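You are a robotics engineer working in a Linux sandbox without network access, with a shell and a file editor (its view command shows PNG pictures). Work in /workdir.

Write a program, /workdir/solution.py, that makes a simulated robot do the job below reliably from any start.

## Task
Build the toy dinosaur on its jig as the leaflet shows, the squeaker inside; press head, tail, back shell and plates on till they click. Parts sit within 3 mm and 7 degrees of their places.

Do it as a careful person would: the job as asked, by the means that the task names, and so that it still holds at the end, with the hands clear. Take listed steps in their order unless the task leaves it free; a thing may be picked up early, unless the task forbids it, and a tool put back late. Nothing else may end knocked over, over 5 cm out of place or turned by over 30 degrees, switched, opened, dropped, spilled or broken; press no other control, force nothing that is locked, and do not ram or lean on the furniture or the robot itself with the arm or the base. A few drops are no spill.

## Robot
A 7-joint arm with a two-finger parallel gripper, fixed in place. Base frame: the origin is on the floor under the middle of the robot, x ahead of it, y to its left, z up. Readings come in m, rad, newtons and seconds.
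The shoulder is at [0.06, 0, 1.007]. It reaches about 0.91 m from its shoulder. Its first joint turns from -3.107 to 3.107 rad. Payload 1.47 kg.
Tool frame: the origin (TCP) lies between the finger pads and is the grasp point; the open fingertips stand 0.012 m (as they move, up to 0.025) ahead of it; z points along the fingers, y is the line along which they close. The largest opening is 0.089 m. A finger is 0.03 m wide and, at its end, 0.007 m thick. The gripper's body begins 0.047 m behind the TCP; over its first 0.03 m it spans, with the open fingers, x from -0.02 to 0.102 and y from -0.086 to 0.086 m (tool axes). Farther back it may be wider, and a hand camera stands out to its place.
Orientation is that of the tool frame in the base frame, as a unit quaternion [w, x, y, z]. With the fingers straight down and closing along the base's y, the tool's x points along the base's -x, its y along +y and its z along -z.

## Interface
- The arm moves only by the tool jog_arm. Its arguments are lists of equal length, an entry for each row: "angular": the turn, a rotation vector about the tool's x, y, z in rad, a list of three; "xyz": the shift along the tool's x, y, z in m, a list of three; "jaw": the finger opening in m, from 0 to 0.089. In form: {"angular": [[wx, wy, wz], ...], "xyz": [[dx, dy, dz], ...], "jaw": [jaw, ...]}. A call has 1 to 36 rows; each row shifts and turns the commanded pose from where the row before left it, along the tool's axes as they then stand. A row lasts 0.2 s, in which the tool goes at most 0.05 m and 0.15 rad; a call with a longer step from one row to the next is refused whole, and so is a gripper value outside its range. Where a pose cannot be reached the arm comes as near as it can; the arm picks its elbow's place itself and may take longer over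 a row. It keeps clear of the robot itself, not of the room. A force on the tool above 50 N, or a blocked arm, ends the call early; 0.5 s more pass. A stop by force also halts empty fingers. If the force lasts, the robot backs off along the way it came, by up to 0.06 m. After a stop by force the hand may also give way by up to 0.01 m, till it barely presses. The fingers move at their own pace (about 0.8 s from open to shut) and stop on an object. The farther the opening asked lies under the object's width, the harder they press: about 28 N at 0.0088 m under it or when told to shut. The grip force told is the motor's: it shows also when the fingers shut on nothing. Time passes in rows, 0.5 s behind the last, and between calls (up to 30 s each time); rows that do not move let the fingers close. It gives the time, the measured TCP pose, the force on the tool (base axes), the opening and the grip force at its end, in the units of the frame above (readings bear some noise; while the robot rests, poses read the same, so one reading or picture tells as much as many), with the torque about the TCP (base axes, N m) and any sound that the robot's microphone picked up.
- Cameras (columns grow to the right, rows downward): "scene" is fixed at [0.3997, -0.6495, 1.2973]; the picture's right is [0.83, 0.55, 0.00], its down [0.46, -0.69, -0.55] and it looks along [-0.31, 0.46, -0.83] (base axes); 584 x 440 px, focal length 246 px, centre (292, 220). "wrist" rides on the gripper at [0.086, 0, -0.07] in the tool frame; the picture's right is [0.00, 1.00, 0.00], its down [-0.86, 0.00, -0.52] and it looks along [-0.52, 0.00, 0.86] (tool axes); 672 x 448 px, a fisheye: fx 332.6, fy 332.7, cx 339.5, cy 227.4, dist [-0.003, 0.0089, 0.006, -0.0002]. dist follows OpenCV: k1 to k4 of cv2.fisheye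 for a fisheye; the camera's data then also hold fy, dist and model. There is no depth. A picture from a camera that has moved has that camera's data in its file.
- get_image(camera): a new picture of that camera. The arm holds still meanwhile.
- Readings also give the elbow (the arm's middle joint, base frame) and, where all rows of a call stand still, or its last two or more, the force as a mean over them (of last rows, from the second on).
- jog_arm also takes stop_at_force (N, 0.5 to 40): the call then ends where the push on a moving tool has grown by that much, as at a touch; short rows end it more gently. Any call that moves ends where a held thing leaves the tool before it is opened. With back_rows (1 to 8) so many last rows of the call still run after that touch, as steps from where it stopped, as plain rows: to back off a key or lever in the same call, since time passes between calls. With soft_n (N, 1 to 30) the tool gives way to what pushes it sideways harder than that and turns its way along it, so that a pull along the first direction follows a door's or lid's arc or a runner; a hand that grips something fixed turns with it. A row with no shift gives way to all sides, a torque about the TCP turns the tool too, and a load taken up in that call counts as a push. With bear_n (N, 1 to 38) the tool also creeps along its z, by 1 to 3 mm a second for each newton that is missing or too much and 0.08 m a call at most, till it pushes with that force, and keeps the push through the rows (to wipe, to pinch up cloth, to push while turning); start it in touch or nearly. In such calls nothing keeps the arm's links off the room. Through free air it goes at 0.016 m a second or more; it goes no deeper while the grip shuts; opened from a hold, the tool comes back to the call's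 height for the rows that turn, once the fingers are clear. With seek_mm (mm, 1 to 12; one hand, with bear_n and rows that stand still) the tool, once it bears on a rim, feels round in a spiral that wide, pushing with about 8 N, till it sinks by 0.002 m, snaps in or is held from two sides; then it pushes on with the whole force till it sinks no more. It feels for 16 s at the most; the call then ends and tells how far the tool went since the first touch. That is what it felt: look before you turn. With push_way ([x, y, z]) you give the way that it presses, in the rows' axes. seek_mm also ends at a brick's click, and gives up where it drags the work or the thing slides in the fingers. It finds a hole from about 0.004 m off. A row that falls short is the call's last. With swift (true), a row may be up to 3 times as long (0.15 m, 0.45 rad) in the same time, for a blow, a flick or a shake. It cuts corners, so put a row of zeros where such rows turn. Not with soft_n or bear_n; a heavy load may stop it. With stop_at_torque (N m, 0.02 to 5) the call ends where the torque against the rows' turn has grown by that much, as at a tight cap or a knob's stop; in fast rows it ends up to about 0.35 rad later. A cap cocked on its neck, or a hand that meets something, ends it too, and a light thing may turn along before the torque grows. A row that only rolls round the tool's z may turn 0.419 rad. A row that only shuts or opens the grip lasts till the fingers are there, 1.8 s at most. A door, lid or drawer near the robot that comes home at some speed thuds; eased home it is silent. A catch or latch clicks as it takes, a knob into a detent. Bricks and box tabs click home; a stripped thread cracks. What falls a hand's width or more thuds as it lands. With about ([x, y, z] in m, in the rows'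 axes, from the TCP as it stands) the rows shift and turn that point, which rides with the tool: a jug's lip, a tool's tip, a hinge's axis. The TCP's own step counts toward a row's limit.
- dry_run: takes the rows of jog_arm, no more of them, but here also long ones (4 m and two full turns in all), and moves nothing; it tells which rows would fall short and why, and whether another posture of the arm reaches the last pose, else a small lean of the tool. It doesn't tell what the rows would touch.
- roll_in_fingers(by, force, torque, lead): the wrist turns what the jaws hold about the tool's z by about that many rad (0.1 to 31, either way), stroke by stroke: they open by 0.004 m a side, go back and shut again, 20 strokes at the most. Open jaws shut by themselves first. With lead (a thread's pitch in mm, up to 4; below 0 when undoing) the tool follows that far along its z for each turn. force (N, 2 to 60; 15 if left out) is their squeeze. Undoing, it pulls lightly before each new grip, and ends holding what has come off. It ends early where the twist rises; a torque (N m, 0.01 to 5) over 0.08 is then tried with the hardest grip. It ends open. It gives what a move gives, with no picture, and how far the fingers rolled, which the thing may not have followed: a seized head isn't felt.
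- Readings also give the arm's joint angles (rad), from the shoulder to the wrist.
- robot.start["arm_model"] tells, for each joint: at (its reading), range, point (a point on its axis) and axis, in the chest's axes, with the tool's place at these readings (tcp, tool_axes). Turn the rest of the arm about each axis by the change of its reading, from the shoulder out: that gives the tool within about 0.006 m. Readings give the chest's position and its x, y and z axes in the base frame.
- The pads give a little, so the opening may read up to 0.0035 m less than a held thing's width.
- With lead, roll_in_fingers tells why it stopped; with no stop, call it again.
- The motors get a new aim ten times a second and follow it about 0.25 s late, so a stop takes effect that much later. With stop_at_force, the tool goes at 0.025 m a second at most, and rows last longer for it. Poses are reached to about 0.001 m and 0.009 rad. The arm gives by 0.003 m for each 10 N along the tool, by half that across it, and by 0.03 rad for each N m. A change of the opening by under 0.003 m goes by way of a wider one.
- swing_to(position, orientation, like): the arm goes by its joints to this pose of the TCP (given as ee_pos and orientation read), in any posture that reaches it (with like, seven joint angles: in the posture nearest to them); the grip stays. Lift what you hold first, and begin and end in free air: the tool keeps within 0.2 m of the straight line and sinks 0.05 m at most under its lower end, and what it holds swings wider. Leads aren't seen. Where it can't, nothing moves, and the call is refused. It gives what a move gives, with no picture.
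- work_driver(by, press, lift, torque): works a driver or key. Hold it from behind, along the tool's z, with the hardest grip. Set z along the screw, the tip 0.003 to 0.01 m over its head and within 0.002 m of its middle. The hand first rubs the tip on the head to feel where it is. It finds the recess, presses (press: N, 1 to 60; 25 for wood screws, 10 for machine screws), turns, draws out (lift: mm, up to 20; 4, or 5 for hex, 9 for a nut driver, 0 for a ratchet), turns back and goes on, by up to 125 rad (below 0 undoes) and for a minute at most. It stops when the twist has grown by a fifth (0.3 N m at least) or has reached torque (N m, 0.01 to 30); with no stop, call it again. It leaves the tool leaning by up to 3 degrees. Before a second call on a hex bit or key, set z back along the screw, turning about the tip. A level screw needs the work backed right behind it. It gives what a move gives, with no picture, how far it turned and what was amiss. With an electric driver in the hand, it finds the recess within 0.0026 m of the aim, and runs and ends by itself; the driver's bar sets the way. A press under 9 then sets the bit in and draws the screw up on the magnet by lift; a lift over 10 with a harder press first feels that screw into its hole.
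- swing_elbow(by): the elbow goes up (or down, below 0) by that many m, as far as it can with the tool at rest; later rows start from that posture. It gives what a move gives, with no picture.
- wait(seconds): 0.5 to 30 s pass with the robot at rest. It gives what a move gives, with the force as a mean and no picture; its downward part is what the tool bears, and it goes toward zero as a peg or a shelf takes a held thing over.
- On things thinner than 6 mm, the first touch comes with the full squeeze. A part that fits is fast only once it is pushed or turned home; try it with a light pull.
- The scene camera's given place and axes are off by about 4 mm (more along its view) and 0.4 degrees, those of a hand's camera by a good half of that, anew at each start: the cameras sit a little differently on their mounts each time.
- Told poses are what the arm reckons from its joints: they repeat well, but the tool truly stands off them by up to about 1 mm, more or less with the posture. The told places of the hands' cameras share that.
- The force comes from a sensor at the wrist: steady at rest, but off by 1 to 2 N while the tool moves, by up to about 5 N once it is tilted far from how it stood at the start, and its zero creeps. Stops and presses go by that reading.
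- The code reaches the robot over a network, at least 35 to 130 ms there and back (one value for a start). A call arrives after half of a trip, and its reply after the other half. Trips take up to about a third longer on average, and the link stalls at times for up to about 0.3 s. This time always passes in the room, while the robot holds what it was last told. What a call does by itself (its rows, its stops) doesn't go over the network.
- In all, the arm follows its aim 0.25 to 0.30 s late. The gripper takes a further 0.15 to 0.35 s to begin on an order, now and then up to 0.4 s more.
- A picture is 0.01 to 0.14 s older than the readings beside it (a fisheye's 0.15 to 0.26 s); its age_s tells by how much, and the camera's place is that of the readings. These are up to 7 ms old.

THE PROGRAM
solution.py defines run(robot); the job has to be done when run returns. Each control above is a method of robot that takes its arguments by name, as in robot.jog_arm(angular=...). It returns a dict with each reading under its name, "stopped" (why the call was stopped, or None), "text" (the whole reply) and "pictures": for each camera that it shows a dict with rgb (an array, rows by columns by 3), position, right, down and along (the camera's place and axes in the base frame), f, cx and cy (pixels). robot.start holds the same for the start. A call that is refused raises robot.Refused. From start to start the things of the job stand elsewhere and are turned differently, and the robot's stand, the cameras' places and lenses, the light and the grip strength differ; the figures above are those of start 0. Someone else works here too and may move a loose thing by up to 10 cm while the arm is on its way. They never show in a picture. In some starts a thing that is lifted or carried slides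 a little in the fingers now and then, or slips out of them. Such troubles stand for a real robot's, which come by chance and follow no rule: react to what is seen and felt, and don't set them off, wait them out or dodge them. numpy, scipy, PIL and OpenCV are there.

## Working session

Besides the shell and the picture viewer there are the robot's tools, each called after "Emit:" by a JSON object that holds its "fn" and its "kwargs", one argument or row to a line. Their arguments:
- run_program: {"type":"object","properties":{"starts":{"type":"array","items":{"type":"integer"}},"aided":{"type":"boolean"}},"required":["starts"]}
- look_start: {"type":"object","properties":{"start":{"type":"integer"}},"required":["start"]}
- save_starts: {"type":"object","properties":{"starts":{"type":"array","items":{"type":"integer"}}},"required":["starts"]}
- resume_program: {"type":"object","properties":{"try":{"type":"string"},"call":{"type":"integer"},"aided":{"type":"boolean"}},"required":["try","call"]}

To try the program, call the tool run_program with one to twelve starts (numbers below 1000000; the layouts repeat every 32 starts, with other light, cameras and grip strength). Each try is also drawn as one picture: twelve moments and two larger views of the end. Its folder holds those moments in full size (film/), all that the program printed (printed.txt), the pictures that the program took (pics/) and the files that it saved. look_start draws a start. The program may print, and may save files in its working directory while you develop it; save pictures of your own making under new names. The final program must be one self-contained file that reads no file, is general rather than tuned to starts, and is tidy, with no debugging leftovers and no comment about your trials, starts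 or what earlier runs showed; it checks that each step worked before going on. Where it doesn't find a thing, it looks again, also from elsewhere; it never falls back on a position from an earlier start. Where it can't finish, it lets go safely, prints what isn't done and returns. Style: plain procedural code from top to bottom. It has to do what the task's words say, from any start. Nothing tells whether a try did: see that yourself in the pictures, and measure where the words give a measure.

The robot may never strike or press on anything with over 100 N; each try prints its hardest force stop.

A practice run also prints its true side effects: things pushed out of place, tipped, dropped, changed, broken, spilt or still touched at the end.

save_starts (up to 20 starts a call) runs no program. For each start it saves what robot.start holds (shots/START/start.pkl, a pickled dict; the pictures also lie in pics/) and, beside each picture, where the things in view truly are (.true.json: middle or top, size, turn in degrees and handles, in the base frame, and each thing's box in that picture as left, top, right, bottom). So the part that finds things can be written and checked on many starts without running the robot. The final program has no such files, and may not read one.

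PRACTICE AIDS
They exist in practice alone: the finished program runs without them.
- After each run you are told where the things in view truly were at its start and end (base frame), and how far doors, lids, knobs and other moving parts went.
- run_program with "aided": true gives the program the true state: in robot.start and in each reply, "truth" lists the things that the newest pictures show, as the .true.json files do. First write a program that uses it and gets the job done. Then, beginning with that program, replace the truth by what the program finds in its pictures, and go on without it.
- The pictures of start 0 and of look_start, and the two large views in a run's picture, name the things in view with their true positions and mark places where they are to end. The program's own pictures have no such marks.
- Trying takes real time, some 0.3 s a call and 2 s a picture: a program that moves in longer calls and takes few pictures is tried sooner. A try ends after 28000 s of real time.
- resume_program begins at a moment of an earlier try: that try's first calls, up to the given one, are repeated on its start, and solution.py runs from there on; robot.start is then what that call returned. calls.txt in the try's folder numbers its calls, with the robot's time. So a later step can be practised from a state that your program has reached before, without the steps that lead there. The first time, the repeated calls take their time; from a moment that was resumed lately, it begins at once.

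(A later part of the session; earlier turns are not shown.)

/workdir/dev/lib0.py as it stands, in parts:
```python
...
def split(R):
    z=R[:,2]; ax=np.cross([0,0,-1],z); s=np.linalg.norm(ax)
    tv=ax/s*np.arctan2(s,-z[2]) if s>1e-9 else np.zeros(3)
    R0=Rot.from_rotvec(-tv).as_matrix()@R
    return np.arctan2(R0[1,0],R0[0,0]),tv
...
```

```bash
cd /workdir && python3 dev/an.py 034 321 323 327 328 333 335 337 338 345 348 | grep -v "^  (" | cut -c1-170
```

```text
== 321
148s c97 v22 set_in ok short 0.3 F[0.2, 0.2, 1.5] 3N:6.4 5N:0.1 3N:10.0
276s c192 v42 plan_step belly c3.7(p1.9 q0.2) y0 s12 d9 t12/15 m7
343s c232 v50 inspect squeaker [276.4 556.2 760.7] r0.07 -> None views 3
568s c404 v82 plan_step small plate c5.3(p3.1 q1.2) y0 s-6 d5 t45/45 m7
665s c480 v97 inspect large [755.8 34.9 769.5] r0.07 -> large plate [756. 35.2 769.5] q0.79 L0 h137 views 3 truth [-1. -0.8 0.5] L0
717s c516 v104 plan_step medium plate STAGE-lying c20.5(p2.3 q0.5) y2.5 s0 d2 t0/0 m7
759s c544 v108 plan_step medium plate STAGE-slot c12.2(p3.1 q0.3) y2.5 s-12 d2 t60/30 m7
942s c659 v127 END cpu 175.182802785 MB 352 [('medium plate', 0.5)]
== 323
435s c306 v63 has_stayed False [0. 0. 0.]
435s c306 v63 pick_up False gap 0.0/18.6
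768s c558 v113 plan_step small plate c3.4(p1.7 q0.1) y0 s-12 d5 t62/15 m7
822s c596 v120 END cpu 134.525674553 MB 353 [('tail', 1)]
== 327
96s c45 v12 pick_up False gap 0.0/22.5
153s c91 v22 set_in ok short 0.0 F[-0.1, -0.1, 0.5] 3N:6.3 5N:0.3 3N:9.8
415s c299 v63 plan_step head c6.6(p5.0 q1.2) y0 s6 d5 t0/0 m7
647s c472 v95 plan_step medium plate c8.2(p5.1 q1.6) y0 s-6 d5 t45/45 m7
845s c622 v123 END cpu 124.846393969 MB 354 [('leg', 1)]
== 328
76s c35 v11 plan_step leg c5.8(p1.1 q2.4) y0 s-8 d3 t48/45 m7
204s c104 v22 set_in ok short 0.0 F[0.4, -0.2, 0.7] 3N:5.5 5N:0.2 3N:9.7
229s c123 v27 inspect leg [636.3 -14.8 751.9] r0.07 -> leg [636.2 -15.8 751.4] q0.86 L92 h132 views 3 truth [1.2 -0.8 0.4] L92
229s c123 v27 plan_step leg c6.8(p4.5 q0.4) y0 s-8 d3 t62/30 m3
642s c408 v80 plan_step small plate c5.9(p0.3 q1.6) y2.5 s-8 d2 t30/30 m7
667s c424 v82 aim hand q0.64 [-0.6 -0. 0.1] [-10.4 -0.8 -7.1] truth [0.2 1.2 -0.5] L19 goal [0.1 0.8 -0.1]
895s c593 v115 END cpu 144.288732887 MB 351 []
== 333
176s c111 v26 has_stayed False [0. 0. 0.]
176s c111 v26 pick_up False gap -1.0/22.5
493s c325 v69 plan_step tail STAGE-upright c5.3(p0.2 q0.0) y0 s12 d5 t0/0 m7
532s c352 v73 plan_step tail c4.0(p0.1 q2.1) y0 s8 d2 t15/15 m7
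847s c584 v117 plan_step small plate c6.3(p5.4 q0.6) y0 s6 d5 t20/15 m7
875s c598 v119 aim hand q0.46 [0.9 0.8 0. ] [-0.9 -6.3 -1.2] truth [0.5 -1.1 -0.2] L7 goal [-0.2 0.2 -0. ]
906s c621 v124 END cpu 174.392459042 MB 352 [('leg', 1), ('tail', 0.25)]
== 335
116s c62 v15 set_in ok short 0.5 F[0.2, -0.2, 0.1] 3N:5.9 5N:0.4 3N:9.5
186s c106 v23 set_in ok short 0.3 F[0.3, -0.1, 0.4] 3N:6.3 5N:0.1 3N:9.4
579s c403 v80 plan_step small plate c7.2(p1.3 q1.9) y0 s-12 d4 t2/75 m5
737s c494 v96 aim hand q0.51 [0.5 0.7 6.5] [-1.4 1.3 2.8] truth [-0.9 -0.9 -7.4] L1 goal [-0. 0. -0.1]
866s c589 v115 END cpu 112.989683596 MB 353 []
== 337
352s c264 v56 has_stayed False [0. 0. 0.]
352s c264 v56 pick_up False gap -1.0/18.3
546s c410 v85 plan_step small plate c5.3(p0.3 q1.6) y0 s10 d4 t2/75 m7
597s c449 v92 plan_step medium plate c4.4(p2.8 q0.4) y0 s6 d5 t30/30 m7
619s c463 v94 aim hand q0.72 [-1.3 0.8 -0.5] [1.3 1.6 0.6] truth [-0.4 -3.3 0.4] L1 goal [0.1 -0.2 -0.1]
639s c483 v97 HEARD pop
642s c485 v97 set_in ok short 0.8 F[-0.9, 0.6, 0.9] 3N:4.7 5N:0.0 3N:4.6 5N:0.0 3N:13.1 5N:1.2 8N:-0.1
654s c495 v97 press medium plate False 3N:11.0 6N:0.0
718s c547 v106 press large plate False 3N:11.4 6N:0.1 9N:0.0 12N:0.1 16N:0.0!
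770s c589 v113 press medium plate False 3N:11.9 6N:-0.2
824s c631 v120 press small plate False 3N:10.2 6N:0.0
838s c644 v124 sits small plate near [0.6 0.5 0.3] -0.0 cs0.92
844s c650 v126 sits small plate near [-0.2 -0.1 -0.1] 0.8 cs0.97
858s c656 v126 press small plate False 3N:11.5 6N:0.6
866s c663 v128 sits small plate near [-1. -0.5 1. ] 0.8 cs0.95
876s c669 v128 press small plate False 3N:12.5 6N:0.5
884s c676 v130 sits small plate near [-0.9 -0.4 0.9] 0.5 cs0.96
901s c688 v134 plan_step small plate STAGE-slot c5.0(p0.0 q0.2) y0 s-8 d5 t11/0 m7
998s c762 v148 END cpu 145.400645368 MB 352 [('head', 1), ('small plate', 1.25)]
== 338
370s c262 v55 plan_step head STAGE-upright c7.3(p0.2 q0.1) y3.5 s0 d9 t0/0 m7
413s c290 v59 plan_step head c12.0(p0.6 q9.2) y0 s-12 d5 t45/45 m7
444s c309 v61 aim hand q0.72 [-0.1 0. -0.8] [0.5 0.3 -0.5] truth [-1.7 -0.6 1. ] L0 goal [-2.2 -0.4 0. ]
541s c387 v75 plan_step back STAGE-upright c9.2(p1.6 q0.1) y4 s0 d5 t8/8 m7
570s c403 v77 aim hand q0.47 [0.4 0.9 2.8] [-1.8 -0.8 -0.4] truth [1. 0. 1.2] L7 goal [0. 0. 0.]
680s c490 v93 plan_step medium plate STAGE-lying c19.6(p0.9 q0.2) y2.5 s8 d2 t0/0 m7
726s c519 v97 plan_step medium plate STAGE-slot c15.2(p6.1 q0.3) y2.5 s-12 d2 t60/30 m7
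758s c540 v99 aim hand q0.75 [0.4 -0.3 1.6] [-9.4 2.3 10.1] truth [-0.3 0.8 -0.2] L13 goal [0.2 -1.1 0. ]
763s c544 v100 aim hand q0.76 [-0.4 0.7 0.7] [-0.5 1.6 -1.3] truth [-0.4 -0.4 -0.1] L2 goal [-0.3 -2.1 -0.1]
898s c654 v118 set_in ok short 2.9 F[0.7, 0.1, 0.7] 3N:3.5 5N:0.0 3N:3.7 5N:0.1 3N:3.9 5N:0.0 3N:3.2 5N:0.0 3N:2.4 5N:0.0 3N:3.5 5N:0.0 3N:12.7
960s c707 v129 plan_step small plate STAGE-lying c20.9(p1.4 q0.2) y2.5 s12 d2 t0/0 m5
1000s c734 v133 plan_step small plate STAGE-slot c14.1(p4.4 q0.9) y2.5 s-12 d2 t60/30 m7
1099s c809 v145 END cpu 168.654703903 MB 352 [('head', 0.25), ('back', 0.25), ('medium plate', 0.5), ('small plate', 0.5)]
== 345
79s c37 v12 inspect leg [628.3 -5.3 751.9] r0.07 -> leg [627.5 -5.2 750.5] q0.88 L94 h143 views 3 truth [1.5 0.8 -0.5] L94
79s c37 v12 plan_step leg c5.3(p2.4 q0.5) y0 s-10 d3 t64/30 m7
137s c67 v16 aim hand q0.76 [5. -0. 8.7] [0.1 -0.1 -0.1] truth [1.2 1.3 -0.9] L0 goal [0.5 -0.3 0.3]
140s c69 v16 set_in ok short -0.3 F[0.3, 0.1, 0.4] 3N:-0.1 5N:0.0 3N:9.5
492s c329 v68 plan_step tail c5.1(p2.0 q1.5) y0 s-6 d2 t30/30 m7
770s c534 v105 plan_step medium plate c6.5(p1.4 q3.3) y0 s3 d3 t45/45 m7
823s c567 v108 press medium plate True 3N:11.5
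891s c619 v119 END cpu 129.376948568 MB 352 []
== 348
556s c392 v78 plan_step small plate c7.9(p1.6 q1.6) y2.5 s-12 d4 t43/45 m7
610s c432 v85 plan_step medium plate STAGE-lying c19.1(p0.8 q0.5) y2.5 s0 d2 t0/0 m7
655s c459 v89 plan_step medium plate STAGE-slot c12.3(p3.1 q0.4) y2.5 s-12 d2 t60/30 m7
902s c610 v115 plan_step small plate c3.7(p1.8 q0.4) y0 s-8 d4 t30/30 m7
960s c646 v122 END cpu 132.288908847 MB 352 [('medium plate', 0.5)]
```

```bash
cd /workdir && cat src/a_geom.py src/b_shapes.py src/c_vision.py
```

```text
# ---------------------------------------------------------------- geometry

def unit(v):
    return v / np.maximum(np.linalg.norm(v, axis=-1, keepdims=True), 1e-12)


def wrap(angle):
    return (angle + np.pi) % (2 * np.pi) - np.pi


def turn(vector):
    return Rotation.from_rotvec(vector).as_matrix()


def turn_vector(R):
    return Rotation.from_matrix(R[:3, :3]).as_rotvec()


def pose(place=(0, 0, 0), R=np.eye(3)):
    T = np.eye(4)
    T[:3, :3], T[:3, 3] = R, place
    return T


def flat_pose(x, y, z, yaw=0.0):
    return pose((x, y, z), turn(UP * yaw))


def inverse(T):
    return pose(-T[:3, :3].T @ T[:3, 3], T[:3, :3].T)


def carry(T, points):
    return np.asarray(points) @ T[:3, :3].T + T[:3, 3]


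def shifted(T, by):
    return pose(T[:3, 3] + by, T[:3, :3])


def heading(T):
    return np.arctan2(T[1, 0], T[0, 0])


def lean(T):
    return np.arccos(np.clip(T[2, 2], -1, 1))


def roll_of(T):
    """How far a part is rolled over about its x."""
    return np.arctan2(T[2, 1], T[2, 2])


def shortest_turn(a, b):
    """The rotation vector that takes direction a to direction b."""
    axis = np.cross(a, b)
    return unit(axis) * np.arctan2(np.linalg.norm(axis), np.dot(a, b))


# ---------------------------------------------------------------- shapes of the parts (built in mm, kept in m)

def loft(sections, caps=(True, True)):
    """A solid skinned over closed sections with equal numbers of corners."""
    sections = np.asarray(sections, float)
    count, n = sections.shape[:2]
    points, faces = list(sections.reshape(-1, 3)), []
    for i in range(count - 1):
        for j in range(n):
            a, b = i * n + j, i * n + (j + 1) % n
            faces += [(a, b, b + n), (a, b + n, a + n)]
    if caps[0]:
        faces += [(len(points), (j + 1) % n, j) for j in range(n)]
        points.append(sections[0].mean(0))
    if caps[1]:
        faces += [(len(points), (count - 1) * n + j, (count - 1) * n + (j + 1) % n) for j in range(n)]
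        points.append(sections[-1].mean(0))
    return np.array(points), np.array(faces)


def oval(a, b, z, x=0.0, y=0.0, n=24, power=2.0):
    t = (np.arange(n) + 0.5) * 2 * np.pi / n
    c, s = np.cos(t), np.sin(t)
    grow = 1 + np.pi ** 2 / (3 * n ** 2)
    return np.column_stack([x + grow * a * np.sign(c) * np.abs(c) ** (2 / power),
                            y + grow * b * np.sign(s) * np.abs(s) ** (2 / power), np.full(n, z)])


def oblong(a, b, z, x=0.0, y=0.0):
    return np.array([[x + a, y - b, z], [x + a, y + b, z], [x - a, y + b, z], [x - a, y - b, z]], float)


def turned(profile, x=0.0, y=0.0, n=24, caps=(True, True)):
    return loft([oval(r, r, z, x, y, n) for r, z in profile], caps)


def tube(stations, power):
    """A solid along x from stations of (x, half width, lowest z, highest z)."""
    return loft([oval(w, (high - low) / 2, x, 0, (high + low) / 2, 20, power)[:, [2, 0, 1]]
                 for x, w, low, high in stations])


def block(a, b, low, high, x=0.0, y=0.0):
    return loft([oblong(a, b, low, x, y), oblong(a, b, high, x, y)])


def surface_points(triangles, spacing):
    found = []
    for a, b, c in triangles:
        m, n = (int(np.ceil(np.linalg.norm(side) / (0.7 * spacing))) + 1 for side in (b - a, c - a))
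        u, v = np.meshgrid(np.linspace(0, 1, max(m, n)), np.linspace(0, 1, max(m, n)))
        inside = u + v <= 1.0001
        found.append(a + u[inside, None] * (b - a) + v[inside, None] * (c - a))
    found = np.concatenate(found)
    return found[np.unique(np.round(found / spacing), axis=0, return_index=True)[1]]


def make_shape(colour, solids, marks=(), blinds=(), crease=1.2, spacing=2.0):
    """Joins solids, marks (closed lines on an upward face) and blinds (solids that only hide) into one shape."""
    points, edges, sides, triangles = [], [], [], []
    for corners, faces in solids:
        base = len(points)
        points += list(corners)
        triangles.append(corners[faces])
        a, b, c = triangles[-1].transpose(1, 0, 2)
        owners = {}
        for face, normal in zip(faces + base, unit(np.cross(b - a, c - a))):
            for edge in zip(face, np.roll(face, 1)):
                owners.setdefault(tuple(sorted(edge)), []).append(normal)
        edges += [edge for edge, pair in owners.items() if len(pair) == 2]
        sides += [pair for pair in owners.values() if len(pair) == 2]
    sharp = [np.dot(*pair) < np.cos(crease) for pair in sides]
    for line in marks:
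        base = len(points)
        points += list(np.asarray(line, float))
        edges += [(base + j, base + (j + 1) % len(line)) for j in range(len(line))]
        sides += [[UP, UP]] * len(line)
        sharp += [True] * len(line)
    body = surface_points(np.concatenate(triangles), spacing) * MM
    triangles = np.concatenate(triangles + [corners[faces] for corners, faces in blinds])
    points, skin = np.array(points) * MM, surface_points(triangles, spacing) * MM
    low, high = points.min(0), points.max(0)
    axis = np.argmax(high - low)
    cuts = np.linspace(low[axis], high[axis], 5 if high[axis] - low[axis] > 0.06 else 3)
    slabs = [body[(body[:, axis] > a - spacing * MM) & (body[:, axis] < b + spacing * MM)] for a, b in zip(cuts, cuts[1:])]
    return {"colour": colour, "points": points, "edges": np.array(edges), "sides": np.array(sides),
            "sharp": np.array(sharp), "triangles": triangles * MM, "skin": skin, "middle": (low + high) / 2,
            "radius": np.linalg.norm(high - low) / 2, "slabs": [slab[ConvexHull(slab).vertices] for slab in slabs]}


def jig_shape():
    rings = [turned([(15.35, 14), (15.35, 20), (15, 20), (12.65, 18.6), (12.65, 14)], x, y, 28, (False, False))
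             for x, y in LEG_SPOTS]
    marks = [oval(r, r, 14.05, x, y, 28) for x, y in LEG_SPOTS for r in (15.5, 12.5)]
    marks.append([(72.7, 5.1, 14.1), (80.7, 0, 14.1), (72.7, -5.1, 14.1)])
    return make_shape(None, [block(95, 55, 0, 14)] + rings, marks, spacing=3)


def belly_wall(side):
    """One of the two walls between the belly shell's hollow and its outside."""
    sections = []
    for z, a, b in ((22, 60.65, 29.2), (27.3, 63, 29.7), (32.7, 63.95, 29.75), (38, 64.5, 29.8)):
        t = np.linspace(np.arcsin((10 / b) ** 1.4), np.pi - np.arcsin((8.5 / b) ** 1.4), 21)
        line = np.column_stack([a * np.sign(np.cos(t)) * np.abs(np.cos(t)) ** (1 / 1.4), b * np.sin(t) ** (1 / 1.4)])
        line = np.vstack([line, [(-48.2, 8.5), (-48.2, 20), (48.2, 20), (48.2, 10)]])
        sections.append(np.column_stack([line * [1, side], np.full(25, z)])[::side])
    points, faces = loft(sections, (False, False))
    top = np.array([(24, 0, 23), (23, 10, 22), (22, 20, 21)] + [(23 - (i >= 10), i, i + 1) for i in range(20)])
    return points, np.vstack([faces, 75 + (top if side > 0 else (24 - top)[:, ::-1])])


def belly_shape():
    hull = [oval(a, b, z, n=40, power=2.8) for z, a, b in ((8.3, 49.1, 22), (13, 54.7, 26.6), (17, 58.2, 27.85), (22, 60.65, 29.2))]
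    solids = [loft(hull, (True, False)), belly_wall(1), belly_wall(-1),
              turned([(15.55, 22), (15.55, 26.85), (13.25, 25), (13.25, 22)], caps=(False, False))]
    solids += [turned([(r, 22), (r, 33), (r - 1, 35.9)], x, 0, 12, (False, True)) for x, r in ((POST_X, 3.4), (-POST_X, 4.5))]
    solids += [turned([(2.9, 0), (4, 1.4), (4, 10)], x, y, 10, (True, False)) for x, y in LEG_SPOTS]
    floor = loft([oval(60, 29, z, power=2.8) for z in (21.8, 21.9)], (False, True))
    return make_shape("cream", solids, [[(19.2, 5, 22.2), (27.1, 0, 22.2), (19.2, -5, 22.2)]], [floor], spacing=2.5)


def back_shape():
    dome = ((6, 64.4, 29.75), (12.4, 64.05, 29.8), (18.8, 62.4, 28.8), (25.2, 59.2, 27.05), (30.5, 54.2, 24.05),
            (34.7, 48, 20.25), (37.9, 42.3, 16), (40.5, 31, 12), (42, 18.3, 6), (42.3, 12, 2))
    marks = [[(s * (x - a), -2.65, inner), (s * (x + a), -2.65, outer), (s * (x + a), 2.65, outer), (s * (x - a), 2.65, inner)]
             for x, a, inner, outer, signs in ((0, 6.3, 42.2, 42.2, (1,)), (23.1, 5.2, 41.9, 41.2, (1, -1)),
                                               (44.3, 4.2, 38.9, 34.8, (1, -1))) for s in signs]
    underside = [block(47, 1.5, 0, 6, 0, y) for y in (17.8, -17.8)] + [block(16, 16, 5.8, 6)]
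    return make_shape("teal", [loft([oval(a, b, z, n=40, power=2.76) for z, a, b in dome])] + underside, marks, spacing=2.5)


def hub(bore):
    return turned([(bore, 0), (9.55, 0), (9.55, 15), (bore, 15), (bore, 0)], caps=(False, False))


def head_shape():
    stations = ((7, 5.7, 0.4, 14.1), (12, 8.2, 0, 14.8), (22, 9.15, 0, 14.8), (32, 9.4, 0, 15.9), (40, 10.4, 0, 21.3),
                (48, 12.65, 0, 26.5), (52.7, 13.7, 0, 29.9), (66, 13.25, 0, 26), (74, 11.1, 0.9, 20.3),
                (80, 8.75, 1.6, 15.7), (82.9, 5.7, 2.9, 12.7))
    return make_shape("teal", [hub(3.5), tube(stations, 2.9)], crease=1.3)


def tail_shape():
    stations = ((7, 5.5, 0, 13.7), (12, 7.4, 0.2, 14.45), (25, 7.7, 0.5, 14.5), (40, 7.5, 0.8, 14.85), (50, 7.15, 2, 15.8),
                (60, 6.1, 4.6, 17.1), (70, 4.8, 9.7, 19.5), (80, 2.2, 15.6, 24), (88.3, 1, 20, 26))
    spikes = []
    for foot, point in (((62.8, 3.2, 16.6), (64.8, 8.7, 25.5)), ((74.5, 2.6, 19.8), (77, 8.7, 29.5))):
        for side in (1, -1):
            a, b = np.multiply(foot, [1, side, 1]), np.multiply(point, [1, side, 1])
            corners, faces = turned([(2.3, 0), (0.7, np.linalg.norm(b - a))], n=8)
            spikes.append((corners @ turn(shortest_turn(UP, unit(b - a))).T + a, faces))
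    return make_shape("teal", [hub(4.5), tube(stations, 3.0)], blinds=spikes, crease=1.3)


def plate_shape(tab, foot, width, height):
    blade = height - 10
    levels = ((tab - 1.4, 1.1, 0), (tab, 2.5, 1.5), (tab, 2.5, 10.1), (foot, 4.9, 10.1), (width, 4.9, 10 + 0.4 * blade),
              (0.74 * width, 4.35, 10 + 0.66 * blade), (0.85, 1.3, height))
    return make_shape("red", [loft([oblong(*level) for level in levels])], crease=0.5, spacing=1.5)


def build_shapes():
    leg = ((11, 0), (11.95, 1.5), (11.9, 8), (11.2, 14), (10.85, 20), (11.05, 28), (5.7, 28), (4.1, 26.3), (4.1, 14))
    squeaker = turned([(12.1, 0), (13.05, 1), (13.05, 23.9), (12, 25)], n=28)
    rim = [oval(a, b, z, n=56, power=14) for a, b, z in ((148, 88, 0), (155, 95, 14), (149, 89, 14), (141, 81, 4))]
    slots = [oblong(a, 2.95, 18.05, x, RAIL_Y) for kind, x, a in RAIL_SLOTS]
    sheet = loft([oblong(211, 1.5, 0), oblong(211, 1.5, 262, 0, 151)])
    strut = loft([oblong(211, 90, 0, 0, 103), oblong(211, 1, 250, 0, 150)])
    return {
        "jig": jig_shape(), "belly": belly_shape(), "back": back_shape(), "head": head_shape(), "tail": tail_shape(),
        "leg": make_shape("teal", [turned(leg, n=28)], crease=0.6),
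        "squeaker": make_shape("black", [squeaker], [oval(9.55, 9.55, 25.15), oval(2.3, 2.3, 25.15, n=12)], crease=1.3),
        "small plate": plate_shape(4, 4.7, 7.9, 29), "medium plate": plate_shape(5, 6, 9.6, 36),
        "large plate": plate_shape(6, 6.9, 11.1, 43),
        "tray": make_shape("yellow", [loft(rim)], crease=3, spacing=4),
        "board": make_shape(None, [block(100, 85, 0, 6), block(95.2, 11.1, 6.1, 18, 0, RAIL_Y)], slots, spacing=4),
        "leaflet": make_shape(None, [sheet], blinds=[strut], spacing=12),
    }


# ---------------------------------------------------------------- pictures

def project(view, points):
    """Pixels of points given in the fisheye camera's own frame."""
    radial = np.hypot(points[..., 0], points[..., 1]) + 1e-12
    t = np.arctan2(radial, points[..., 2])
    k = view["dist"]
    bent = t * (1 + t ** 2 * (k[0] + t ** 2 * (k[1] + t ** 2 * (k[2] + t ** 2 * k[3]))))
    return points[..., :2] * (bent / radial)[..., None] * view["focal"] + view["centre"]


def camera_of(view):
    return view["told"] @ state["mount_fix"]


def pixels(view, points):
    return project(view, carry(inverse(camera_of(view)), points))


def sight_lines(view, uv):
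    """Base-frame directions of the rays through these pixels."""
    xy = (np.asarray(uv, float) - view["centre"]) / view["focal"]
    bent = np.linalg.norm(xy, axis=-1, keepdims=True) + 1e-12
    k, t = view["dist"], bent
    for _ in range(6):
        t = bent / (1 + t ** 2 * (k[0] + t ** 2 * (k[1] + t ** 2 * (k[2] + t ** 2 * k[3]))))
    return np.concatenate([xy / bent * np.sin(t), np.cos(t)], -1) @ camera_of(view)[:3, :3].T


def at_height(view, uv, z):
    rays, eye = sight_lines(view, uv), camera_of(view)[:3, 3]
    return eye + rays * ((z - eye[2]) / np.minimum(rays[..., 2:], -1e-3))


def sample(image, uv):
    flat = np.asarray(uv, np.float32).reshape(-1, 2)
    padded = np.zeros((-(-len(flat) // 256) * 256 + 256, 2), np.float32)
    padded[:len(flat)] = flat
    values = cv2.remap(image, padded.reshape(-1, 256, 2), None, cv2.INTER_LINEAR)
    return values.reshape((-1,) + image.shape[2:])[:len(flat)].reshape(uv.shape[:-1] + image.shape[2:])


def ramp(x, low, high):
    return np.clip((x - low) / (high - low), 0, 1).astype(np.float32)


def log_colours(rgb, blur):
    logs = np.log(cv2.GaussianBlur(rgb.astype(np.float32), (0, 0), blur) + 6)
    return logs[..., 0] - logs[..., 1], logs[..., 2] - logs[..., 1], logs[..., 1]


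def mat_colour(rgb):
    """The commonest greenish colour of a picture: that of the table mat."""
    red, blue, level = log_colours(rgb, 2.0)
    green = (red + blue < -0.22) & (red < -0.03) & (blue < 0.03) & (level > 3.9)
    if green.mean() < 0.03:
        return None
    counts, a, b = np.histogram2d(red[green], blue[green], 50, [[-0.9, 0.1], [-0.9, 0.1]])
    i, j = np.unravel_index(cv2.GaussianBlur(counts, (0, 0), 1.0).argmax(), counts.shape)
    near = green & (np.hypot(red - a[i] - 0.01, blue - b[j] - 0.01) < 0.06)
    return np.array([np.median(red[near]), np.median(blue[near]), np.median(level[near])])


def against_mat(rgb, mat):
    """Each pixel's log colour less that of the mat around it, which follows the light across the picture."""
    logs = np.dstack(log_colours(rgb, 0.8))
    small = cv2.resize(logs, None, fx=0.25, fy=0.25, interpolation=cv2.INTER_AREA)
    field = np.zeros_like(small) + np.float32(mat)
    for local in (0, 0, 0, 2):
        weight = (ramp(-np.linalg.norm((small - field)[..., :2], axis=2), -0.09, -0.04) * ramp(small[..., 2], 3.3, 3.8))[..., None]
        near, far = ([cv2.GaussianBlur(image, (0, 0), blur) for image in (weight * small, weight[..., 0])] for blur in (8, 25))
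        field = (local * near[0] + far[0] + 0.01 * np.float32(mat)) / (local * near[1] + far[1] + 0.01)[..., None]
    return (logs - cv2.resize(field, logs.shape[1::-1])).transpose(2, 0, 1)


def colour_maps(rgb, mat):
    """How much each pixel looks like each material."""
    red, blue, level = against_mat(rgb, mat)
    lit, neutral = ramp(level, -1.7, -1.2), ramp(red + 0.5 * blue, 0.11, 0.16) * ramp(-red, -0.5, -0.38)
    yellow = ramp(-blue, 0.12, 0.28) * ramp(red, 0.08, 0.18) * ramp(-red - 0.9 * blue, -0.35, -0.15)
    orange = ramp(cv2.GaussianBlur(yellow * ramp(red + 0.05 * blue, 0.24, 0.29), (0, 0), 1.5), 0.15, 0.4)
    teal = ramp(blue - 0.2 * red, 0.04, 0.1) * ramp(-red - blue, -0.26, -0.19) * lit
    cream = neutral * ramp(-blue, -0.045, -0.01) * ramp(blue, -0.25, -0.15) * ramp(level, -0.7, -0.4)
    r, g, b = cv2.GaussianBlur(rgb.astype(np.float32), (0, 0), 0.8).transpose(2, 0, 1)
    glare = ramp(g, 225, 245) * ramp(mat[2], 5.15, 5.25)
    return {
        "red": ramp(red, 0.45, 0.75) * ramp(red + 0.9 * blue, 0.2, 0.4),
        "teal": np.maximum(teal, glare * ramp(b - r, 16, 28) * ramp(b - g, -12, -5)),
        "yellow": yellow,
        "black": np.maximum(ramp(-level, 0.35, 0.7) * ramp(-red, -0.45, -0.3) * (1 - teal), orange),
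        "pale": neutral * ramp(level, -0.6, -0.3) * ramp(blue, -0.3, -0.15),
        "cream": np.maximum(cream, glare * ramp(r - b, 4, 10) * ramp(b, 175, 200) * ramp(r - g, -8, -3)),
        "mat": ramp(-np.hypot(red, blue), -0.1, -0.05) * lit,
    }


def open_pixels(view):
    """1 where the picture shows the room, 0 on the hand and outside the lens's circle."""
    height, width = view["rgb"].shape[:2]
    mask = np.zeros((height, width), np.uint8)
    cv2.circle(mask, tuple(int(c) for c in view["centre"]), int(1.03 * view["focal"][0]), 1, -1)
    cv2.rectangle(mask, (0, 0), (width - 1, height - 1), 0, 3)
    for low, high in hand_boxes(view["gap"], 1 * MM if state["calibrated"] else 3.5 * MM)[:SEEN_BOXES]:
        steps = np.stack(np.meshgrid(*np.linspace(low, high, 4).T), -1).reshape(-1, 3)
        for side in (1, -1):
            uv = pixels(view, carry(view["tool"], steps * [1, side, 1]))
            cv2.fillConvexPoly(mask, cv2.convexHull(uv.astype(np.int32)), 0)
    return mask.astype(np.float32)


def told_camera(picture):
    axes = np.column_stack([picture["right"], picture["down"], picture["along"]])
    return pose(picture["position"], Rotation.from_matrix(axes).as_matrix())


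def make_view(picture, tool, gap):
    rgb = picture["rgb"]
    view = {"told": told_camera(picture), "tool": tool, "gap": gap,
            "focal": np.array([picture["f"], picture["fy"]]), "dist": picture["dist"],
            "centre": np.array([picture["cx"], picture["cy"]]), "rgb": rgb}
    seen = mat_colour(rgb)
    if state["mat"] is None:
        state["mat"] = seen
    usual = USUAL_MAT if state["mat"] is None else state["mat"]
    view["maps"] = colour_maps(rgb, seen if seen is not None and np.linalg.norm(seen[:2] - usual[:2]) < 0.1 else usual)
    smooth = cv2.GaussianBlur(rgb.astype(np.float32), (0, 0), 0.6)
    luma = smooth @ np.float32([0.3, 0.59, 0.11])
    view["tones"] = np.dstack([luma, 1.5 * (smooth[..., 0] - luma), 1.5 * (smooth[..., 2] - luma)])
    red, blue, level = log_colours(rgb, 0.6)
    view["warmth"], view["darkness"] = red - blue, -level
    view["open"] = open_pixels(view)
    return view


# ---------------------------------------------------------------- fitting shapes to the edges in pictures

def hidden(points, eye, triangles, slack=0.8 * MM):
    """Which points have one of the triangles between them and the eye."""
    a, b, c = (triangles - eye).transpose(1, 0, 2)
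    planes = np.stack([np.cross(b, c), np.cross(c, a), np.cross(a, b)])
    volume = np.einsum("ij,ij->i", a, planes[0])
    facing = volume < -1e-14
    planes = (planes[:, facing] / volume[facing, None]).astype(np.float32)
    rays = (points - eye).astype(np.float32)
    u, v, w = planes @ rays.T
    nearer = u + v + w > 1 + slack / np.linalg.norm(rays, axis=1)
    return ((np.minimum(np.minimum(u, v), w) > 1e-6) & nearer).any(0)


def behind_hand(view, points):
    into = inverse(view["tool"])
    eye = carry(into, camera_of(view)[:3, 3])
    rays = carry(into, points) - eye
    rays[:, 1] = np.abs(rays[:, 1] + eye[1]) - np.sign(rays[:, 1] + eye[1]) * eye[1]
    eyes = np.tile(eye, (len(rays), 1))
    eyes[:, 1] *= np.sign(carry(into, points)[:, 1])
    boxes = hand_boxes(view["gap"], 0.7 * MM if state["calibrated"] else 3.5 * MM)[:SEEN_BOXES]
    crossings = (boxes[:, :, None] - eyes) / np.where(np.abs(rays) < 1e-9, 1e-9, rays)
    enter, leave = crossings.min(1).max(2), crossings.max(1).min(2)
    return ((enter < leave) & (enter < 1) & (leave > 0)).any(0)


def contour(shape, T, view, screens=(), spacing=2.5, most=450):
    """Points along the visible edges of a shape, with their pixels and outward normals in the picture."""
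    eye = carry(inverse(T), camera_of(view)[:3, 3])
    ends = shape["points"][shape["edges"]]
    facing = np.einsum("ijk,ik->ij", shape["sides"], unit(eye - ends.mean(1)))
    outline = facing[:, 0] * facing[:, 1] < 0
    index = np.flatnonzero(outline | (shape["sharp"] & (facing.max(1) > 0.15)))
    uv = pixels(view, carry(T, ends[index]))
    run = np.concatenate([[0], np.cumsum(np.minimum(np.linalg.norm(uv[:, 1] - uv[:, 0], axis=1), 400))])
    marks = np.arange(spacing / 2, run[-1], max(spacing, run[-1] / most))
    slot = np.searchsorted(run, marks) - 1
    edge, share = index[slot], (marks - run[slot]) / (run[slot + 1] - run[slot])
    points = ends[edge, 0] + share[:, None] * (ends[edge, 1] - ends[edge, 0])
    along = unit(ends[edge, 1] - ends[edge, 0])
    out = unit(np.cross(along, points - eye))
    out *= np.where(np.einsum("ij,ij->i", out, shape["sides"][edge].sum(1)) < 0, -1, 1)[:, None]
    placed = carry(T, points)
    uv = pixels(view, placed)
    normal = unit(pixels(view, carry(T, points + 1e-4 * along)) - uv)[:, ::-1] * [1, -1]
    aside = pixels(view, carry(T, points + 1e-4 * out)) - uv
    normal *= np.where(np.einsum("ij,ij->i", normal, aside) < 0, -1, 1)[:, None]
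    size = np.array(view["rgb"].shape[1::-1])
    keep = np.all((uv > 6) & (uv < size - 7), 1) & (np.linalg.norm(uv - view["centre"], axis=1) < view["focal"][0])
    keep[keep] = ~behind_hand(view, placed[keep])
    keep[keep] = ~hidden(points[keep] + 0.1 * MM * out[keep], eye, shape["triangles"])
    for other, other_T in screens:
        into = inverse(other_T)
        from_eye, middle = carry(into @ T, eye), other["middle"]
        seen = carry(into, placed)
        near = keep & (np.linalg.norm(np.cross(unit(seen - from_eye), middle - from_eye), axis=1) < other["radius"])
        if near.any():
            keep[near] = ~hidden(seen[near], from_eye, other["triangles"], 0.3 * MM)
    return {"points": placed[keep], "uv": uv[keep], "normal": normal[keep], "outline": outline[edge[keep]],
            "colour": shape["colour"], "length": keep.sum() * max(spacing, run[-1] / most)}


def edge_scores(view, line, reach):
    """How well each step along each contour point's normal looks like the shape's edge."""
    steps = np.arange(-reach - 3, reach + 3.01, 0.5)
    spots = line["uv"][:, None] + steps[:, None] * line["normal"][:, None]
    tangent = (line["normal"][:, ::-1] * [1, -1])[:, None]
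    tones = sum(sample(view["tones"], spots + k * tangent) for k in (-1, 0, 1)) / 3
    slope = np.linalg.norm(tones[:, 2:] - tones[:, :-2], axis=2)[:, 5:-5]
    scaled = slope / (tones[:, 6:-6, 0] + 40)
    score = scaled ** 2 / (scaled ** 2 + 0.035 ** 2)
    if line["colour"] in ("teal", "red"):
        match = sample(view["maps"][line["colour"]], spots)
        inner, outer = (match[:, :-12] + match[:, 2:-10]) / 2, (match[:, 12:] + match[:, 10:-2]) / 2
        score = score * np.where(line["outline"][:, None], (0.3 + 0.7 * inner) * (1 - 0.5 * outer), 0.8)
    return steps[6:-6], slope, score


def match_edges(view, line, width):
    """For each contour point, how far along its normal the likeliest edge lies, and a weight."""
    steps, slope, score = edge_scores(view, line, np.ceil(2.2 * width + 1))
    peak = (slope[:, 1:-1] >= slope[:, :-2]) & (slope[:, 1:-1] > slope[:, 2:])
    liking = peak * score[:, 1:-1] * np.exp(-0.5 * (steps[1:-1] / width) ** 2)
    best, rows = liking.argmax(1) + 1, np.arange(len(slope))
    a, b, c = slope[rows, best - 1], slope[rows, best], slope[rows, best + 1]
    offset = steps[best] + 0.25 * np.clip((c - a) / np.maximum(2 * b - a - c, 1e-6), -1, 1)
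    return offset, score[rows, best] * (liking.max(1) > 0)


def pixel_rates(view, line, pivot):
    """How the contour points move along their normals for shifts along, and turns about, the pivot frame's axes."""
    by_place = np.column_stack([np.einsum("ij,ij->i", pixels(view, line["points"] + 1e-5 * axis) - line["uv"], line["normal"])
                                for axis in np.eye(3)]) / 1e-5
    by_turn = np.cross(line["points"] - pivot[:3, 3], by_place)
    return np.hstack([by_place @ pivot[:3, :3], by_turn @ pivot[:3, :3]])


def nudge(pivot, x):
    """The base-frame motion that shifts by x[:3] and turns by x[3:] in the pivot frame."""
    return pivot @ pose(x[:3], turn(x[3:6])) @ inverse(pivot)


def fit(members, views, spread, axes=np.eye(3), widths=(4, 2.5, 1.5, 1, 1), screens=(), start=None, calibrate=False):
    """Moves a rigid group of (shape, pose) onto the edges in the views.

    spread is the doubt in the given pose: three shifts and three turns along the axes. Each view may be off by a
    little on its own, most of all in depth; with calibrate the camera's mount is corrected too. Returns the motion
    and the share of the contour that lies on an edge.
    """
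    pivot = pose(carry(members[0][1], members[0][0]["middle"]), axes)
    doubt = np.concatenate([spread, MOUNT_DOUBT if calibrate else np.full(6, 1e-9), np.tile(VIEW_DOUBT, len(views))])
    sights = [turn(shortest_turn(UP, unit(camera_of(view)[:3, 3] - pivot[:3, 3]))) for view in views]
    x, mount, quality = np.zeros(len(doubt)), state["mount_fix"], 0.0
    if start is not None:
        begun = inverse(pivot) @ start @ pivot
        x[:6] = np.concatenate([begun[:3, 3], turn_vector(begun)])
    for width in widths:
        rates, offsets, weights, shares = [], [], [], []
        for k, view in enumerate(views):
            motion = shifted(nudge(pivot, x), sights[k] @ x[12 + 3 * k:15 + 3 * k])
            placed = [(shape, motion @ T) for shape, T in members]
            lines = [contour(shape, T, view, placed[:i] + placed[i + 1:] + list(screens)) for i, (shape, T) in enumerate(placed)]
            count = sum(len(line["uv"]) for line in lines)
            for line in (line for line in lines if len(line["uv"])):
                offset, weight = match_edges(view, line, width)
                rate = np.zeros((len(offset), len(x)))
                rate[:, :6] = pixel_rates(view, line, pose(carry(motion, pivot[:3, 3]), axes))
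                rate[:, 12 + 3 * k:15 + 3 * k] = rate[:, :3] @ axes.T @ sights[k]
                if calibrate:
                    rate[:, 6:12] = -pixel_rates(view, line, camera_of(view))
                rates.append(rate)
                offsets.append(offset)
                weights.append(weight)
                shares.append(np.full(len(offset), min(1, 40 / count)))
        if sum(map(len, offsets)) < 12:
            return np.eye(4), 0.0
        rate, offset, weight, share = (np.concatenate(v) for v in (rates, offsets, weights, shares))
        step, scaled = np.zeros(len(x)), rate * doubt
        for _ in range(5):
            miss = offset - rate @ step
            trust = weight * share / (1 + (miss / (0.45 * width)) ** 2) / (0.15 + 0.1 * width) ** 2
            step = doubt * np.linalg.solve(scaled.T @ (scaled * trust[:, None]) + np.eye(len(x)),
                                           scaled.T @ (trust * offset) - x / doubt)
        x += step
        quality = np.mean(ramp(weight, 0.1, 0.35) * np.exp(-0.5 * ((offset - rate @ step) / 0.7) ** 2))
        if calibrate:
            state["mount_fix"] = mount @ pose(x[6:9], turn(x[9:12]))
    return nudge(pivot, x), quality
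```

```bash
cd /workdir && cat src/*.py > /tmp/final.py && awk '{ if (length($0)>140) c++; if (length($0)>130) d++; if (length($0)>120) e++ } END {print c, d, e}' /tmp/final.py; python3 -m pyflakes /tmp/final.py 2>&1 | head; python3 - <<'E'
import ast,re
s=open('/tmp/final.py').read(); t=ast.parse(s)
names=[n.name for n in t.body if isinstance(n,ast.FunctionDef)]
for n in t.body:
    if isinstance(n,ast.Assign):
        for x in ast.walk(n.targets[0]):
            if isinstance(x,ast.Name): names.append(x.id)
print([n for n in names if len(re.findall(r'\b'+n+r'\b',s))<2], len(names), [n for n in set(names) if names.count(n)>1])
for f in t.body:
    if isinstance(f,ast.FunctionDef):
        st={x.id for x in ast.walk(f) if isinstance(x,ast.Name) and isinstance(x.ctx,ast.Store)}|{a.arg for a in f.args.args}
        ld={x.id for x in ast.walk(f) if isinstance(x,ast.Name) and isinstance(x.ctx,ast.Load)}
        if st-ld-{'_'}: print(f.name,st-ld-{'_'})
        sh=st&set(names)
        if sh: print('  shadows',f.name,sh)
E
```

```text
4 34 103
python3.13: No module named pyflakes
['at_height'] 243 []
build_shapes {'kind'}
  shadows contour {'run'}
  shadows fit {'members', 'miss', 'calibrate'}
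  shadows postures {'rise'}
look_at {'cost'}
  shadows fit_part {'swing'}
  shadows stroke_over {'stance'}
  shadows press {'stance'}
  shadows sits {'swing'}
```

```bash
cd /workdir && awk '{t=$1+0} t>=585 && t<=660' runs/034_start337/trace.txt | cut -c1-200; echo; awk '{t=$1+0} t>=835 && t<=900' runs/034_start338/trace.txt | cut -c1-200
```

```text
590s c443 v90 sits small plate home [-1.   0.2  1. ] -0.6 cs0.95
597s c449 v92 inspect medium [ 631.5 -472.9  758. ] r0.07 -> medium plate [ 631.2 -473.3  758. ] q0.81 L0 h42 views 2 truth [-0.8 -0.3 -0. ] L0
597s c449 v92 plan_step medium plate c4.4(p2.8 q0.4) y0 s6 d5 t30/30 m7
612s c456 v93 come_down floor 0.0 miss [-0.6 -0.1 -0.8]
615s c459 v93 pick_up True gap 9.9/10.0
619s c463 v94 aim hand q0.72 [-1.3  0.8 -0.5] [1.3 1.6 0.6] truth [-0.4 -3.3  0.4] L1 goal [ 0.1 -0.2 -0.1]
623s c467 v95 aim hand q0.80 [-0.6  0.2  0.1] [0.3 0.2 0.1] truth [-0.4 -2.1 -0.1] L2 goal [ 0.1 -0.   0.2]
630s c474 v96 aim hand q0.77 [0.1 0.1 0.6] [ 0.4 -0.3  0. ] truth [-0.5 -2.7 -0.4] L1 goal [ 0.2 -0.3  0. ]
636s c481 v97 aim hand q0.78 [ 0.  -0.3  0.2] [ 0.   0.2 -0.4] truth [-0.4 -2.3 -0.2] L2 goal [ 0.5 -0.3  0.1]
639s c483 v97 HEARD pop
640s c484 v97 HEARD snap
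642s c485 v97 set_in ok short 0.8 F[-0.9, 0.6, 0.9] 3N:4.7 5N:0.0 3N:4.6 5N:0.0 3N:13.1 5N:1.2 8N:-0.1
654s c495 v97 press medium plate False 3N:11.0 6N:0.0

847s c602 v110 pick_up True gap 10.0/10.0
850s c606 v111 aim hand q0.67 [ 0.5 -0.2 -0.5] [-0.1 -0.5  0.3] truth [0.2 0.7 0.6] L1 goal [-0.2  0.  -0.1]
855s c610 v112 aim hand q0.68 [ 0.7  0.2 -1.3] [-0.6  0.4 -0.4] truth [0.4 0.2 1.9] L0 goal [-0.5 -0.3  0.3]
862s c617 v113 aim hand q0.65 [ 0.4 -0.1  0.1] [ 0.2 -0.3 -0.1] truth [0.9 0.1 2. ] L0 goal [-0.1 -0.2  0.3]
868s c624 v114 aim hand q0.65 [ 0.5 -0.1 -0.8] [-0.1  0.2  0.2] truth [1.  0.5 2.6] L0 goal [-0.1 -0.1  0.3]
875s c631 v115 aim hand q0.67 [ 0.  -0.1 -0.1] [ 0.3  0.2 -0.2] truth [1.4 0.2 2. ] L1 goal [ 0.  -0.1  0.2]
882s c638 v116 aim hand q0.64 [ 0.   0.  -0.3] [-0.  -0.   0.4] truth [ 0.8 -0.1  2.2] L0 goal [-0.1 -0.3  0.3]
888s c645 v117 aim hand q0.65 [ 0.1 -0.1 -0.3] [0.3 0.4 0.2] truth [1.1 1.  3. ] L0 goal [-0.1 -0.   0.3]
895s c652 v118 aim hand q0.66 [ 0.3 -0.1 -0.3] [-0.6 -0.4 -0.3] truth [1.4 0.5 2.9] L1 goal [ 0.1 -0.   0.3]
898s c654 v118 HEARD snap
898s c654 v118 set_in ok short 2.9 F[0.7, 0.1, 0.7] 3N:3.5 5N:0.0 3N:3.7 5N:0.1 3N:3.9 5N:0.0 3N:3.2 5N:0.0 3N:2.4 5N:0.0 3N:3.5 5N:0.0 3N:12.7
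```

```bash
cd /workdir && for r in 022 024 026 029 030 034; do for d in runs/${r}_start*; do l=$(grep -h "LOST" $d/trace.txt | awk '{print $6}' | tr '\n' ' '); p=$(grep -c "HEARD.*pop" $d/trace.txt); [ -n "$l" -o "$p" != 0 ] && echo "$(basename $d) lost: $l pops: $p $(tail -1 $d/printed.txt | cut -c1-40)"; done; echo "$r: $(ls -d runs/${r}_start* | wc -l) runs"; done
```

```text
022_start0 lost:  pops: 1 The dinosaur is built.
022_start28 lost:  pops: 1 In place, but no click was heard: small 
022: 12 runs
024_start100 lost: small  pops: 0 The dinosaur is built.
024_start104 lost: leg  pops: 0 The dinosaur is built.
024_start114 lost: small  pops: 0 The dinosaur is built.
024_start125 lost:  pops: 1 The dinosaur is built.
024: 10 runs
026_start129 lost: tail  pops: 0 Not done, not in place: tail, back, smal
026_start143 lost: medium  pops: 0 The dinosaur is built.
026_start145 lost: tail  pops: 0 The dinosaur is built.
026_start148 lost: small small  pops: 0 The dinosaur is built.
026: 10 runs
029_start161 lost: leg squeaker tail  pops: 0 The dinosaur is built.
029_start169 lost:  pops: 1 The dinosaur is built.
029_start171 lost: tail  pops: 0 The dinosaur is built.
029_start191 lost:  pops: 1 The dinosaur is built.
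029: 10 runs
030_start193 lost: medium  pops: 0 The dinosaur is built.
030_start196 lost: head head tail back large  pops: 0 Not done, not in place: large plate, med
030_start197 lost: small  pops: 0 Not done, not in place: small plate
030_start200 lost:  pops: 1 The dinosaur is built.
030_start211 lost: tail  pops: 0 The dinosaur is built.
030_start214 lost: back small  pops: 1 All parts are in place, but not every cl
030: 10 runs
034_start337 lost:  pops: 1 The dinosaur is built.
034: 10 runs
```

```bash
cd /workdir && cat > dev/t16.py <<'E'
import glob,re,numpy as np
np.set_printoptions(precision=2,suppress=True)
rows=[];tries=[]
for f in sorted(glob.glob('/workdir/runs/0[23][0-9]_start*/trace.txt')):
    if int(f.split('/')[-2][:3])<24: continue
    kind=None;seq=[]
    for l in open(f):
        w=l.split()
        if w[3]=='plan_step': kind=w[4] if 'STAGE' not in l else None; seq=[]; plan=l
        if w[3]=='aim' and kind in('small','medium','large') and 'truth' in l:
            v=[[float(x) for x in g.split()] for g in re.findall(r'\[([^\]]*)\]',l)]
            seq.append(v[2])
        if w[3]=='set_in' and kind in('small','medium','large') and len(seq)>1:
            rows.append((kind,seq[0],seq[1],l.count('3N'),f.split('/')[-2],' '.join(plan.split()[6:])))
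a=np.array([r[1] for r in rows]);b=np.array([r[2] for r in rows]);n=np.array([r[3] for r in rows])
print(len(rows),'tries',np.bincount(n))
for nm,x in(('first',a),('second',b)):
    h=np.hypot(x[:,0],x[:,1]); print(nm,'horiz pct',np.percentile(h,[50,80,90,95,99]),'z mean',x[:,2].mean(),np.percentile(x[:,2],[2,10,50,90,98]))
for r in rows:
    if r[3]>1: print(*r)
E
python3 dev/t16.py
```

```text
271 tries [  1 260   1   5   0   0   0   3   0   0   0   1]
first horiz pct [0.94 1.34 1.66 1.89 2.6 ] z mean 0.16789667896678967 [-1.88 -0.9   0.2   1.2   2.38]
second horiz pct [1.1  1.61 1.93 2.23 2.6 ] z mean 0.30959409594095944 [-1.96 -0.9   0.3   1.5   2.06]
medium [0.4, 1.4, -0.1] [1.3, 0.9, 0.4] 3 026_start145 c4.3(p2.8 q0.4) y0 s6 d5 t30/30 m7
medium [0.1, -0.4, 1.0] [0.4, -0.5, 0.3] 3 029_start161 c0.4(p0.0 q0.1) y0 s6 d7 t0/0 m7
medium [-0.4, 0.9, 2.0] [-0.0, 0.9, 0.9] 11 030_start200 c1.5(p0.2 q0.6) y0 s-8 d7 t15/15 m7
large [1.3, -0.3, 2.5] [0.7, 0.5, 3.1] 3 030_start214 c1.5(p0.0 q0.3) y0 s-8 d6 t0/0 m7
small [0.1, 0.3, -0.5] [0.5, 0.9, -0.5] 7 032_start236 c5.2(p1.3 q1.2) y0 s-10 d2 t32/45 m7
small [-0.3, -0.0, 0.2] [-0.8, 0.5, 1.0] 3 032_start243 c2.9(p2.0 q0.1) y0 s-8 d5 t15/15 m7
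large [0.8, -1.0, 7.7] [1.2, -1.9, 8.8] 2 032_start246 c0.9(p0.1 q0.6) y0 s-6 d9 t1/0 m7
medium [0.3, -0.2, -3.0] [-0.2, -0.4, -1.9] 7 032_start254 c12.9(p3.0 q5.7) y0 s-6 d3 t48/90 m5
medium [-0.4, -3.3, 0.4] [-0.4, -2.1, -0.1] 3 034_start337 c4.4(p2.8 q0.4) y0 s6 d5 t30/30 m7
large [0.2, 0.7, 0.6] [0.4, 0.2, 1.9] 7 034_start338 c0.5(p0.2 q0.0) y0 s6 d9 t0/0 m7
```

```bash
cd /workdir && cat dev/cfg.py dev/drop.py; grep -n "at_height\|start=" src/*.py dev/t1[0-5].py dev/vt.py dev/trace.py dev/drop.py | cut -c1-160; awk 'length($0)>132 {print FILENAME": "FNR": "length($0)}' src/*.py
```

```text
SEED=100; DROP_LAYOUTS=range(32); DROP_MOST=3; LIMIT=2000; LATE=9
DROP_P={'plate':0.7}


# dev: forced drops
JIGS={0: [0.413, -0.193], 1: [0.538, 0.188], 2: [0.463, -0.046], 3: [0.364, 0.293], 4: [0.393, -0.254], 5: [0.432, 0.293], 6: [0.503, -0.046], 7: [0.46, -0.195], 8: [0.529, 0.308], 9: [0.48, 0.312], 10: [0.388, 0.246], 11: [0.407, 0.228], 12: [0.461, -0.143], 13: [0.482, 0.18], 14: [0.461, -0.092], 15: [0.414, 0.232], 16: [0.454, -0.077], 17: [0.492, -0.148], 18: [0.447, 0.077], 19: [0.461, -0.093], 20: [0.524, -0.097], 21: [0.464, 0.178], 22: [0.374, -0.007], 23: [0.422, -0.076], 24: [0.448, 0.276], 25: [0.501, 0.295], 26: [0.431, -0.043], 27: [0.421, -0.055], 28: [0.424, 0.162], 29: [0.53, -0.267], 30: [0.375, -0.073], 31: [0.475, 0.299]}
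def layout(): return min(JIGS,key=lambda n:np.linalg.norm(things('jig')[0]['T'][:2,3]-JIGS[n]))
_deliver=deliver; RNG=[]; DROPPED=[]
def deliver(part,place,bearers):
    if not RNG: RNG.append(np.random.default_rng(SEED+layout())); say('LAYOUT',layout())
    rng=RNG[0]; kind=part['kind'].split()[-1]
    if layout() in DROP_LAYOUTS and DROPPED.count(kind)<DROP_MOST and rng.random()<DROP_P.get(kind,0):
        DROPPED.append(kind); rise()
        stops=route(skyline(but=[part]),carried_cloud(),state['joints'],place['joints'])
        if stops:
            way=np.vstack([np.linspace(a,b,int(np.linalg.norm(arm_at(a)[0][:3,3]-arm_at(b)[0][:3,3])/0.02+np.abs(a-b).sum()/0.1)+2) for a,b in zip([state['joints']]+stops,stops)])
            k=int(np.clip(rng.uniform(0,1.15)*len(way) if not LATE else len(way)-rng.uniform(1,LATE),1,len(way)-1))
            for i in range(0,max(k-3,0),30): jog([arm_at(j)[0] for j in way[i:min(i+30,k-3)]])
            state['jaw']=state['gap']+0.004
            jog([arm_at(j)[0] for j in way[max(k-3,0):k+4]]); jog([state['tool']]*3); set_jaw(0)
            say('FORCED DROP',part['kind'],state['tool'][:3,3]*1000,f'{k}/{len(way)} gap {state["gap"]*1000:.1f}')
    return _deliver(part,place,bearers)
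src/c_vision.py:30:def at_height(view, uv, z):
src/c_vision.py:239:def fit(members, views, spread, axes=np.eye(3), widths=(4, 2.5, 1.5, 1, 1), screens=(), start=None, calibrate=False):
dev/vt.py:31:    L=pickle.load(open(f,'rb')); r=FakeRobot(); r.start=L['start']
dev/vt.py:60:    L=pickle.load(open(f,'rb')); r=FakeRobot(); r.start=L['start']
src/0_head.py: 61: 134
src/d_arm.py: 66: 133
src/e_room.py: 98: 139
src/f_motion.py: 150: 143
src/f_motion.py: 179: 136
src/g_survey.py: 58: 133
src/g_survey.py: 88: 136
src/h_parts.py: 41: 135
src/h_parts.py: 50: 139
src/h_parts.py: 126: 138
src/h_parts.py: 159: 137
src/h_parts.py: 176: 137
src/h_parts.py: 212: 137
src/h_parts.py: 251: 141
src/i_plan.py: 39: 137
src/i_plan.py: 47: 135
src/i_plan.py: 74: 135
src/i_plan.py: 79: 138
src/i_plan.py: 182: 135
src/i_plan.py: 184: 134
src/i_plan.py: 186: 139
src/i_plan.py: 222: 142
src/i_plan.py: 240: 138
src/i_plan.py: 255: 136
src/j_handle.py: 96: 143
src/z_run.py: 144: 137
```

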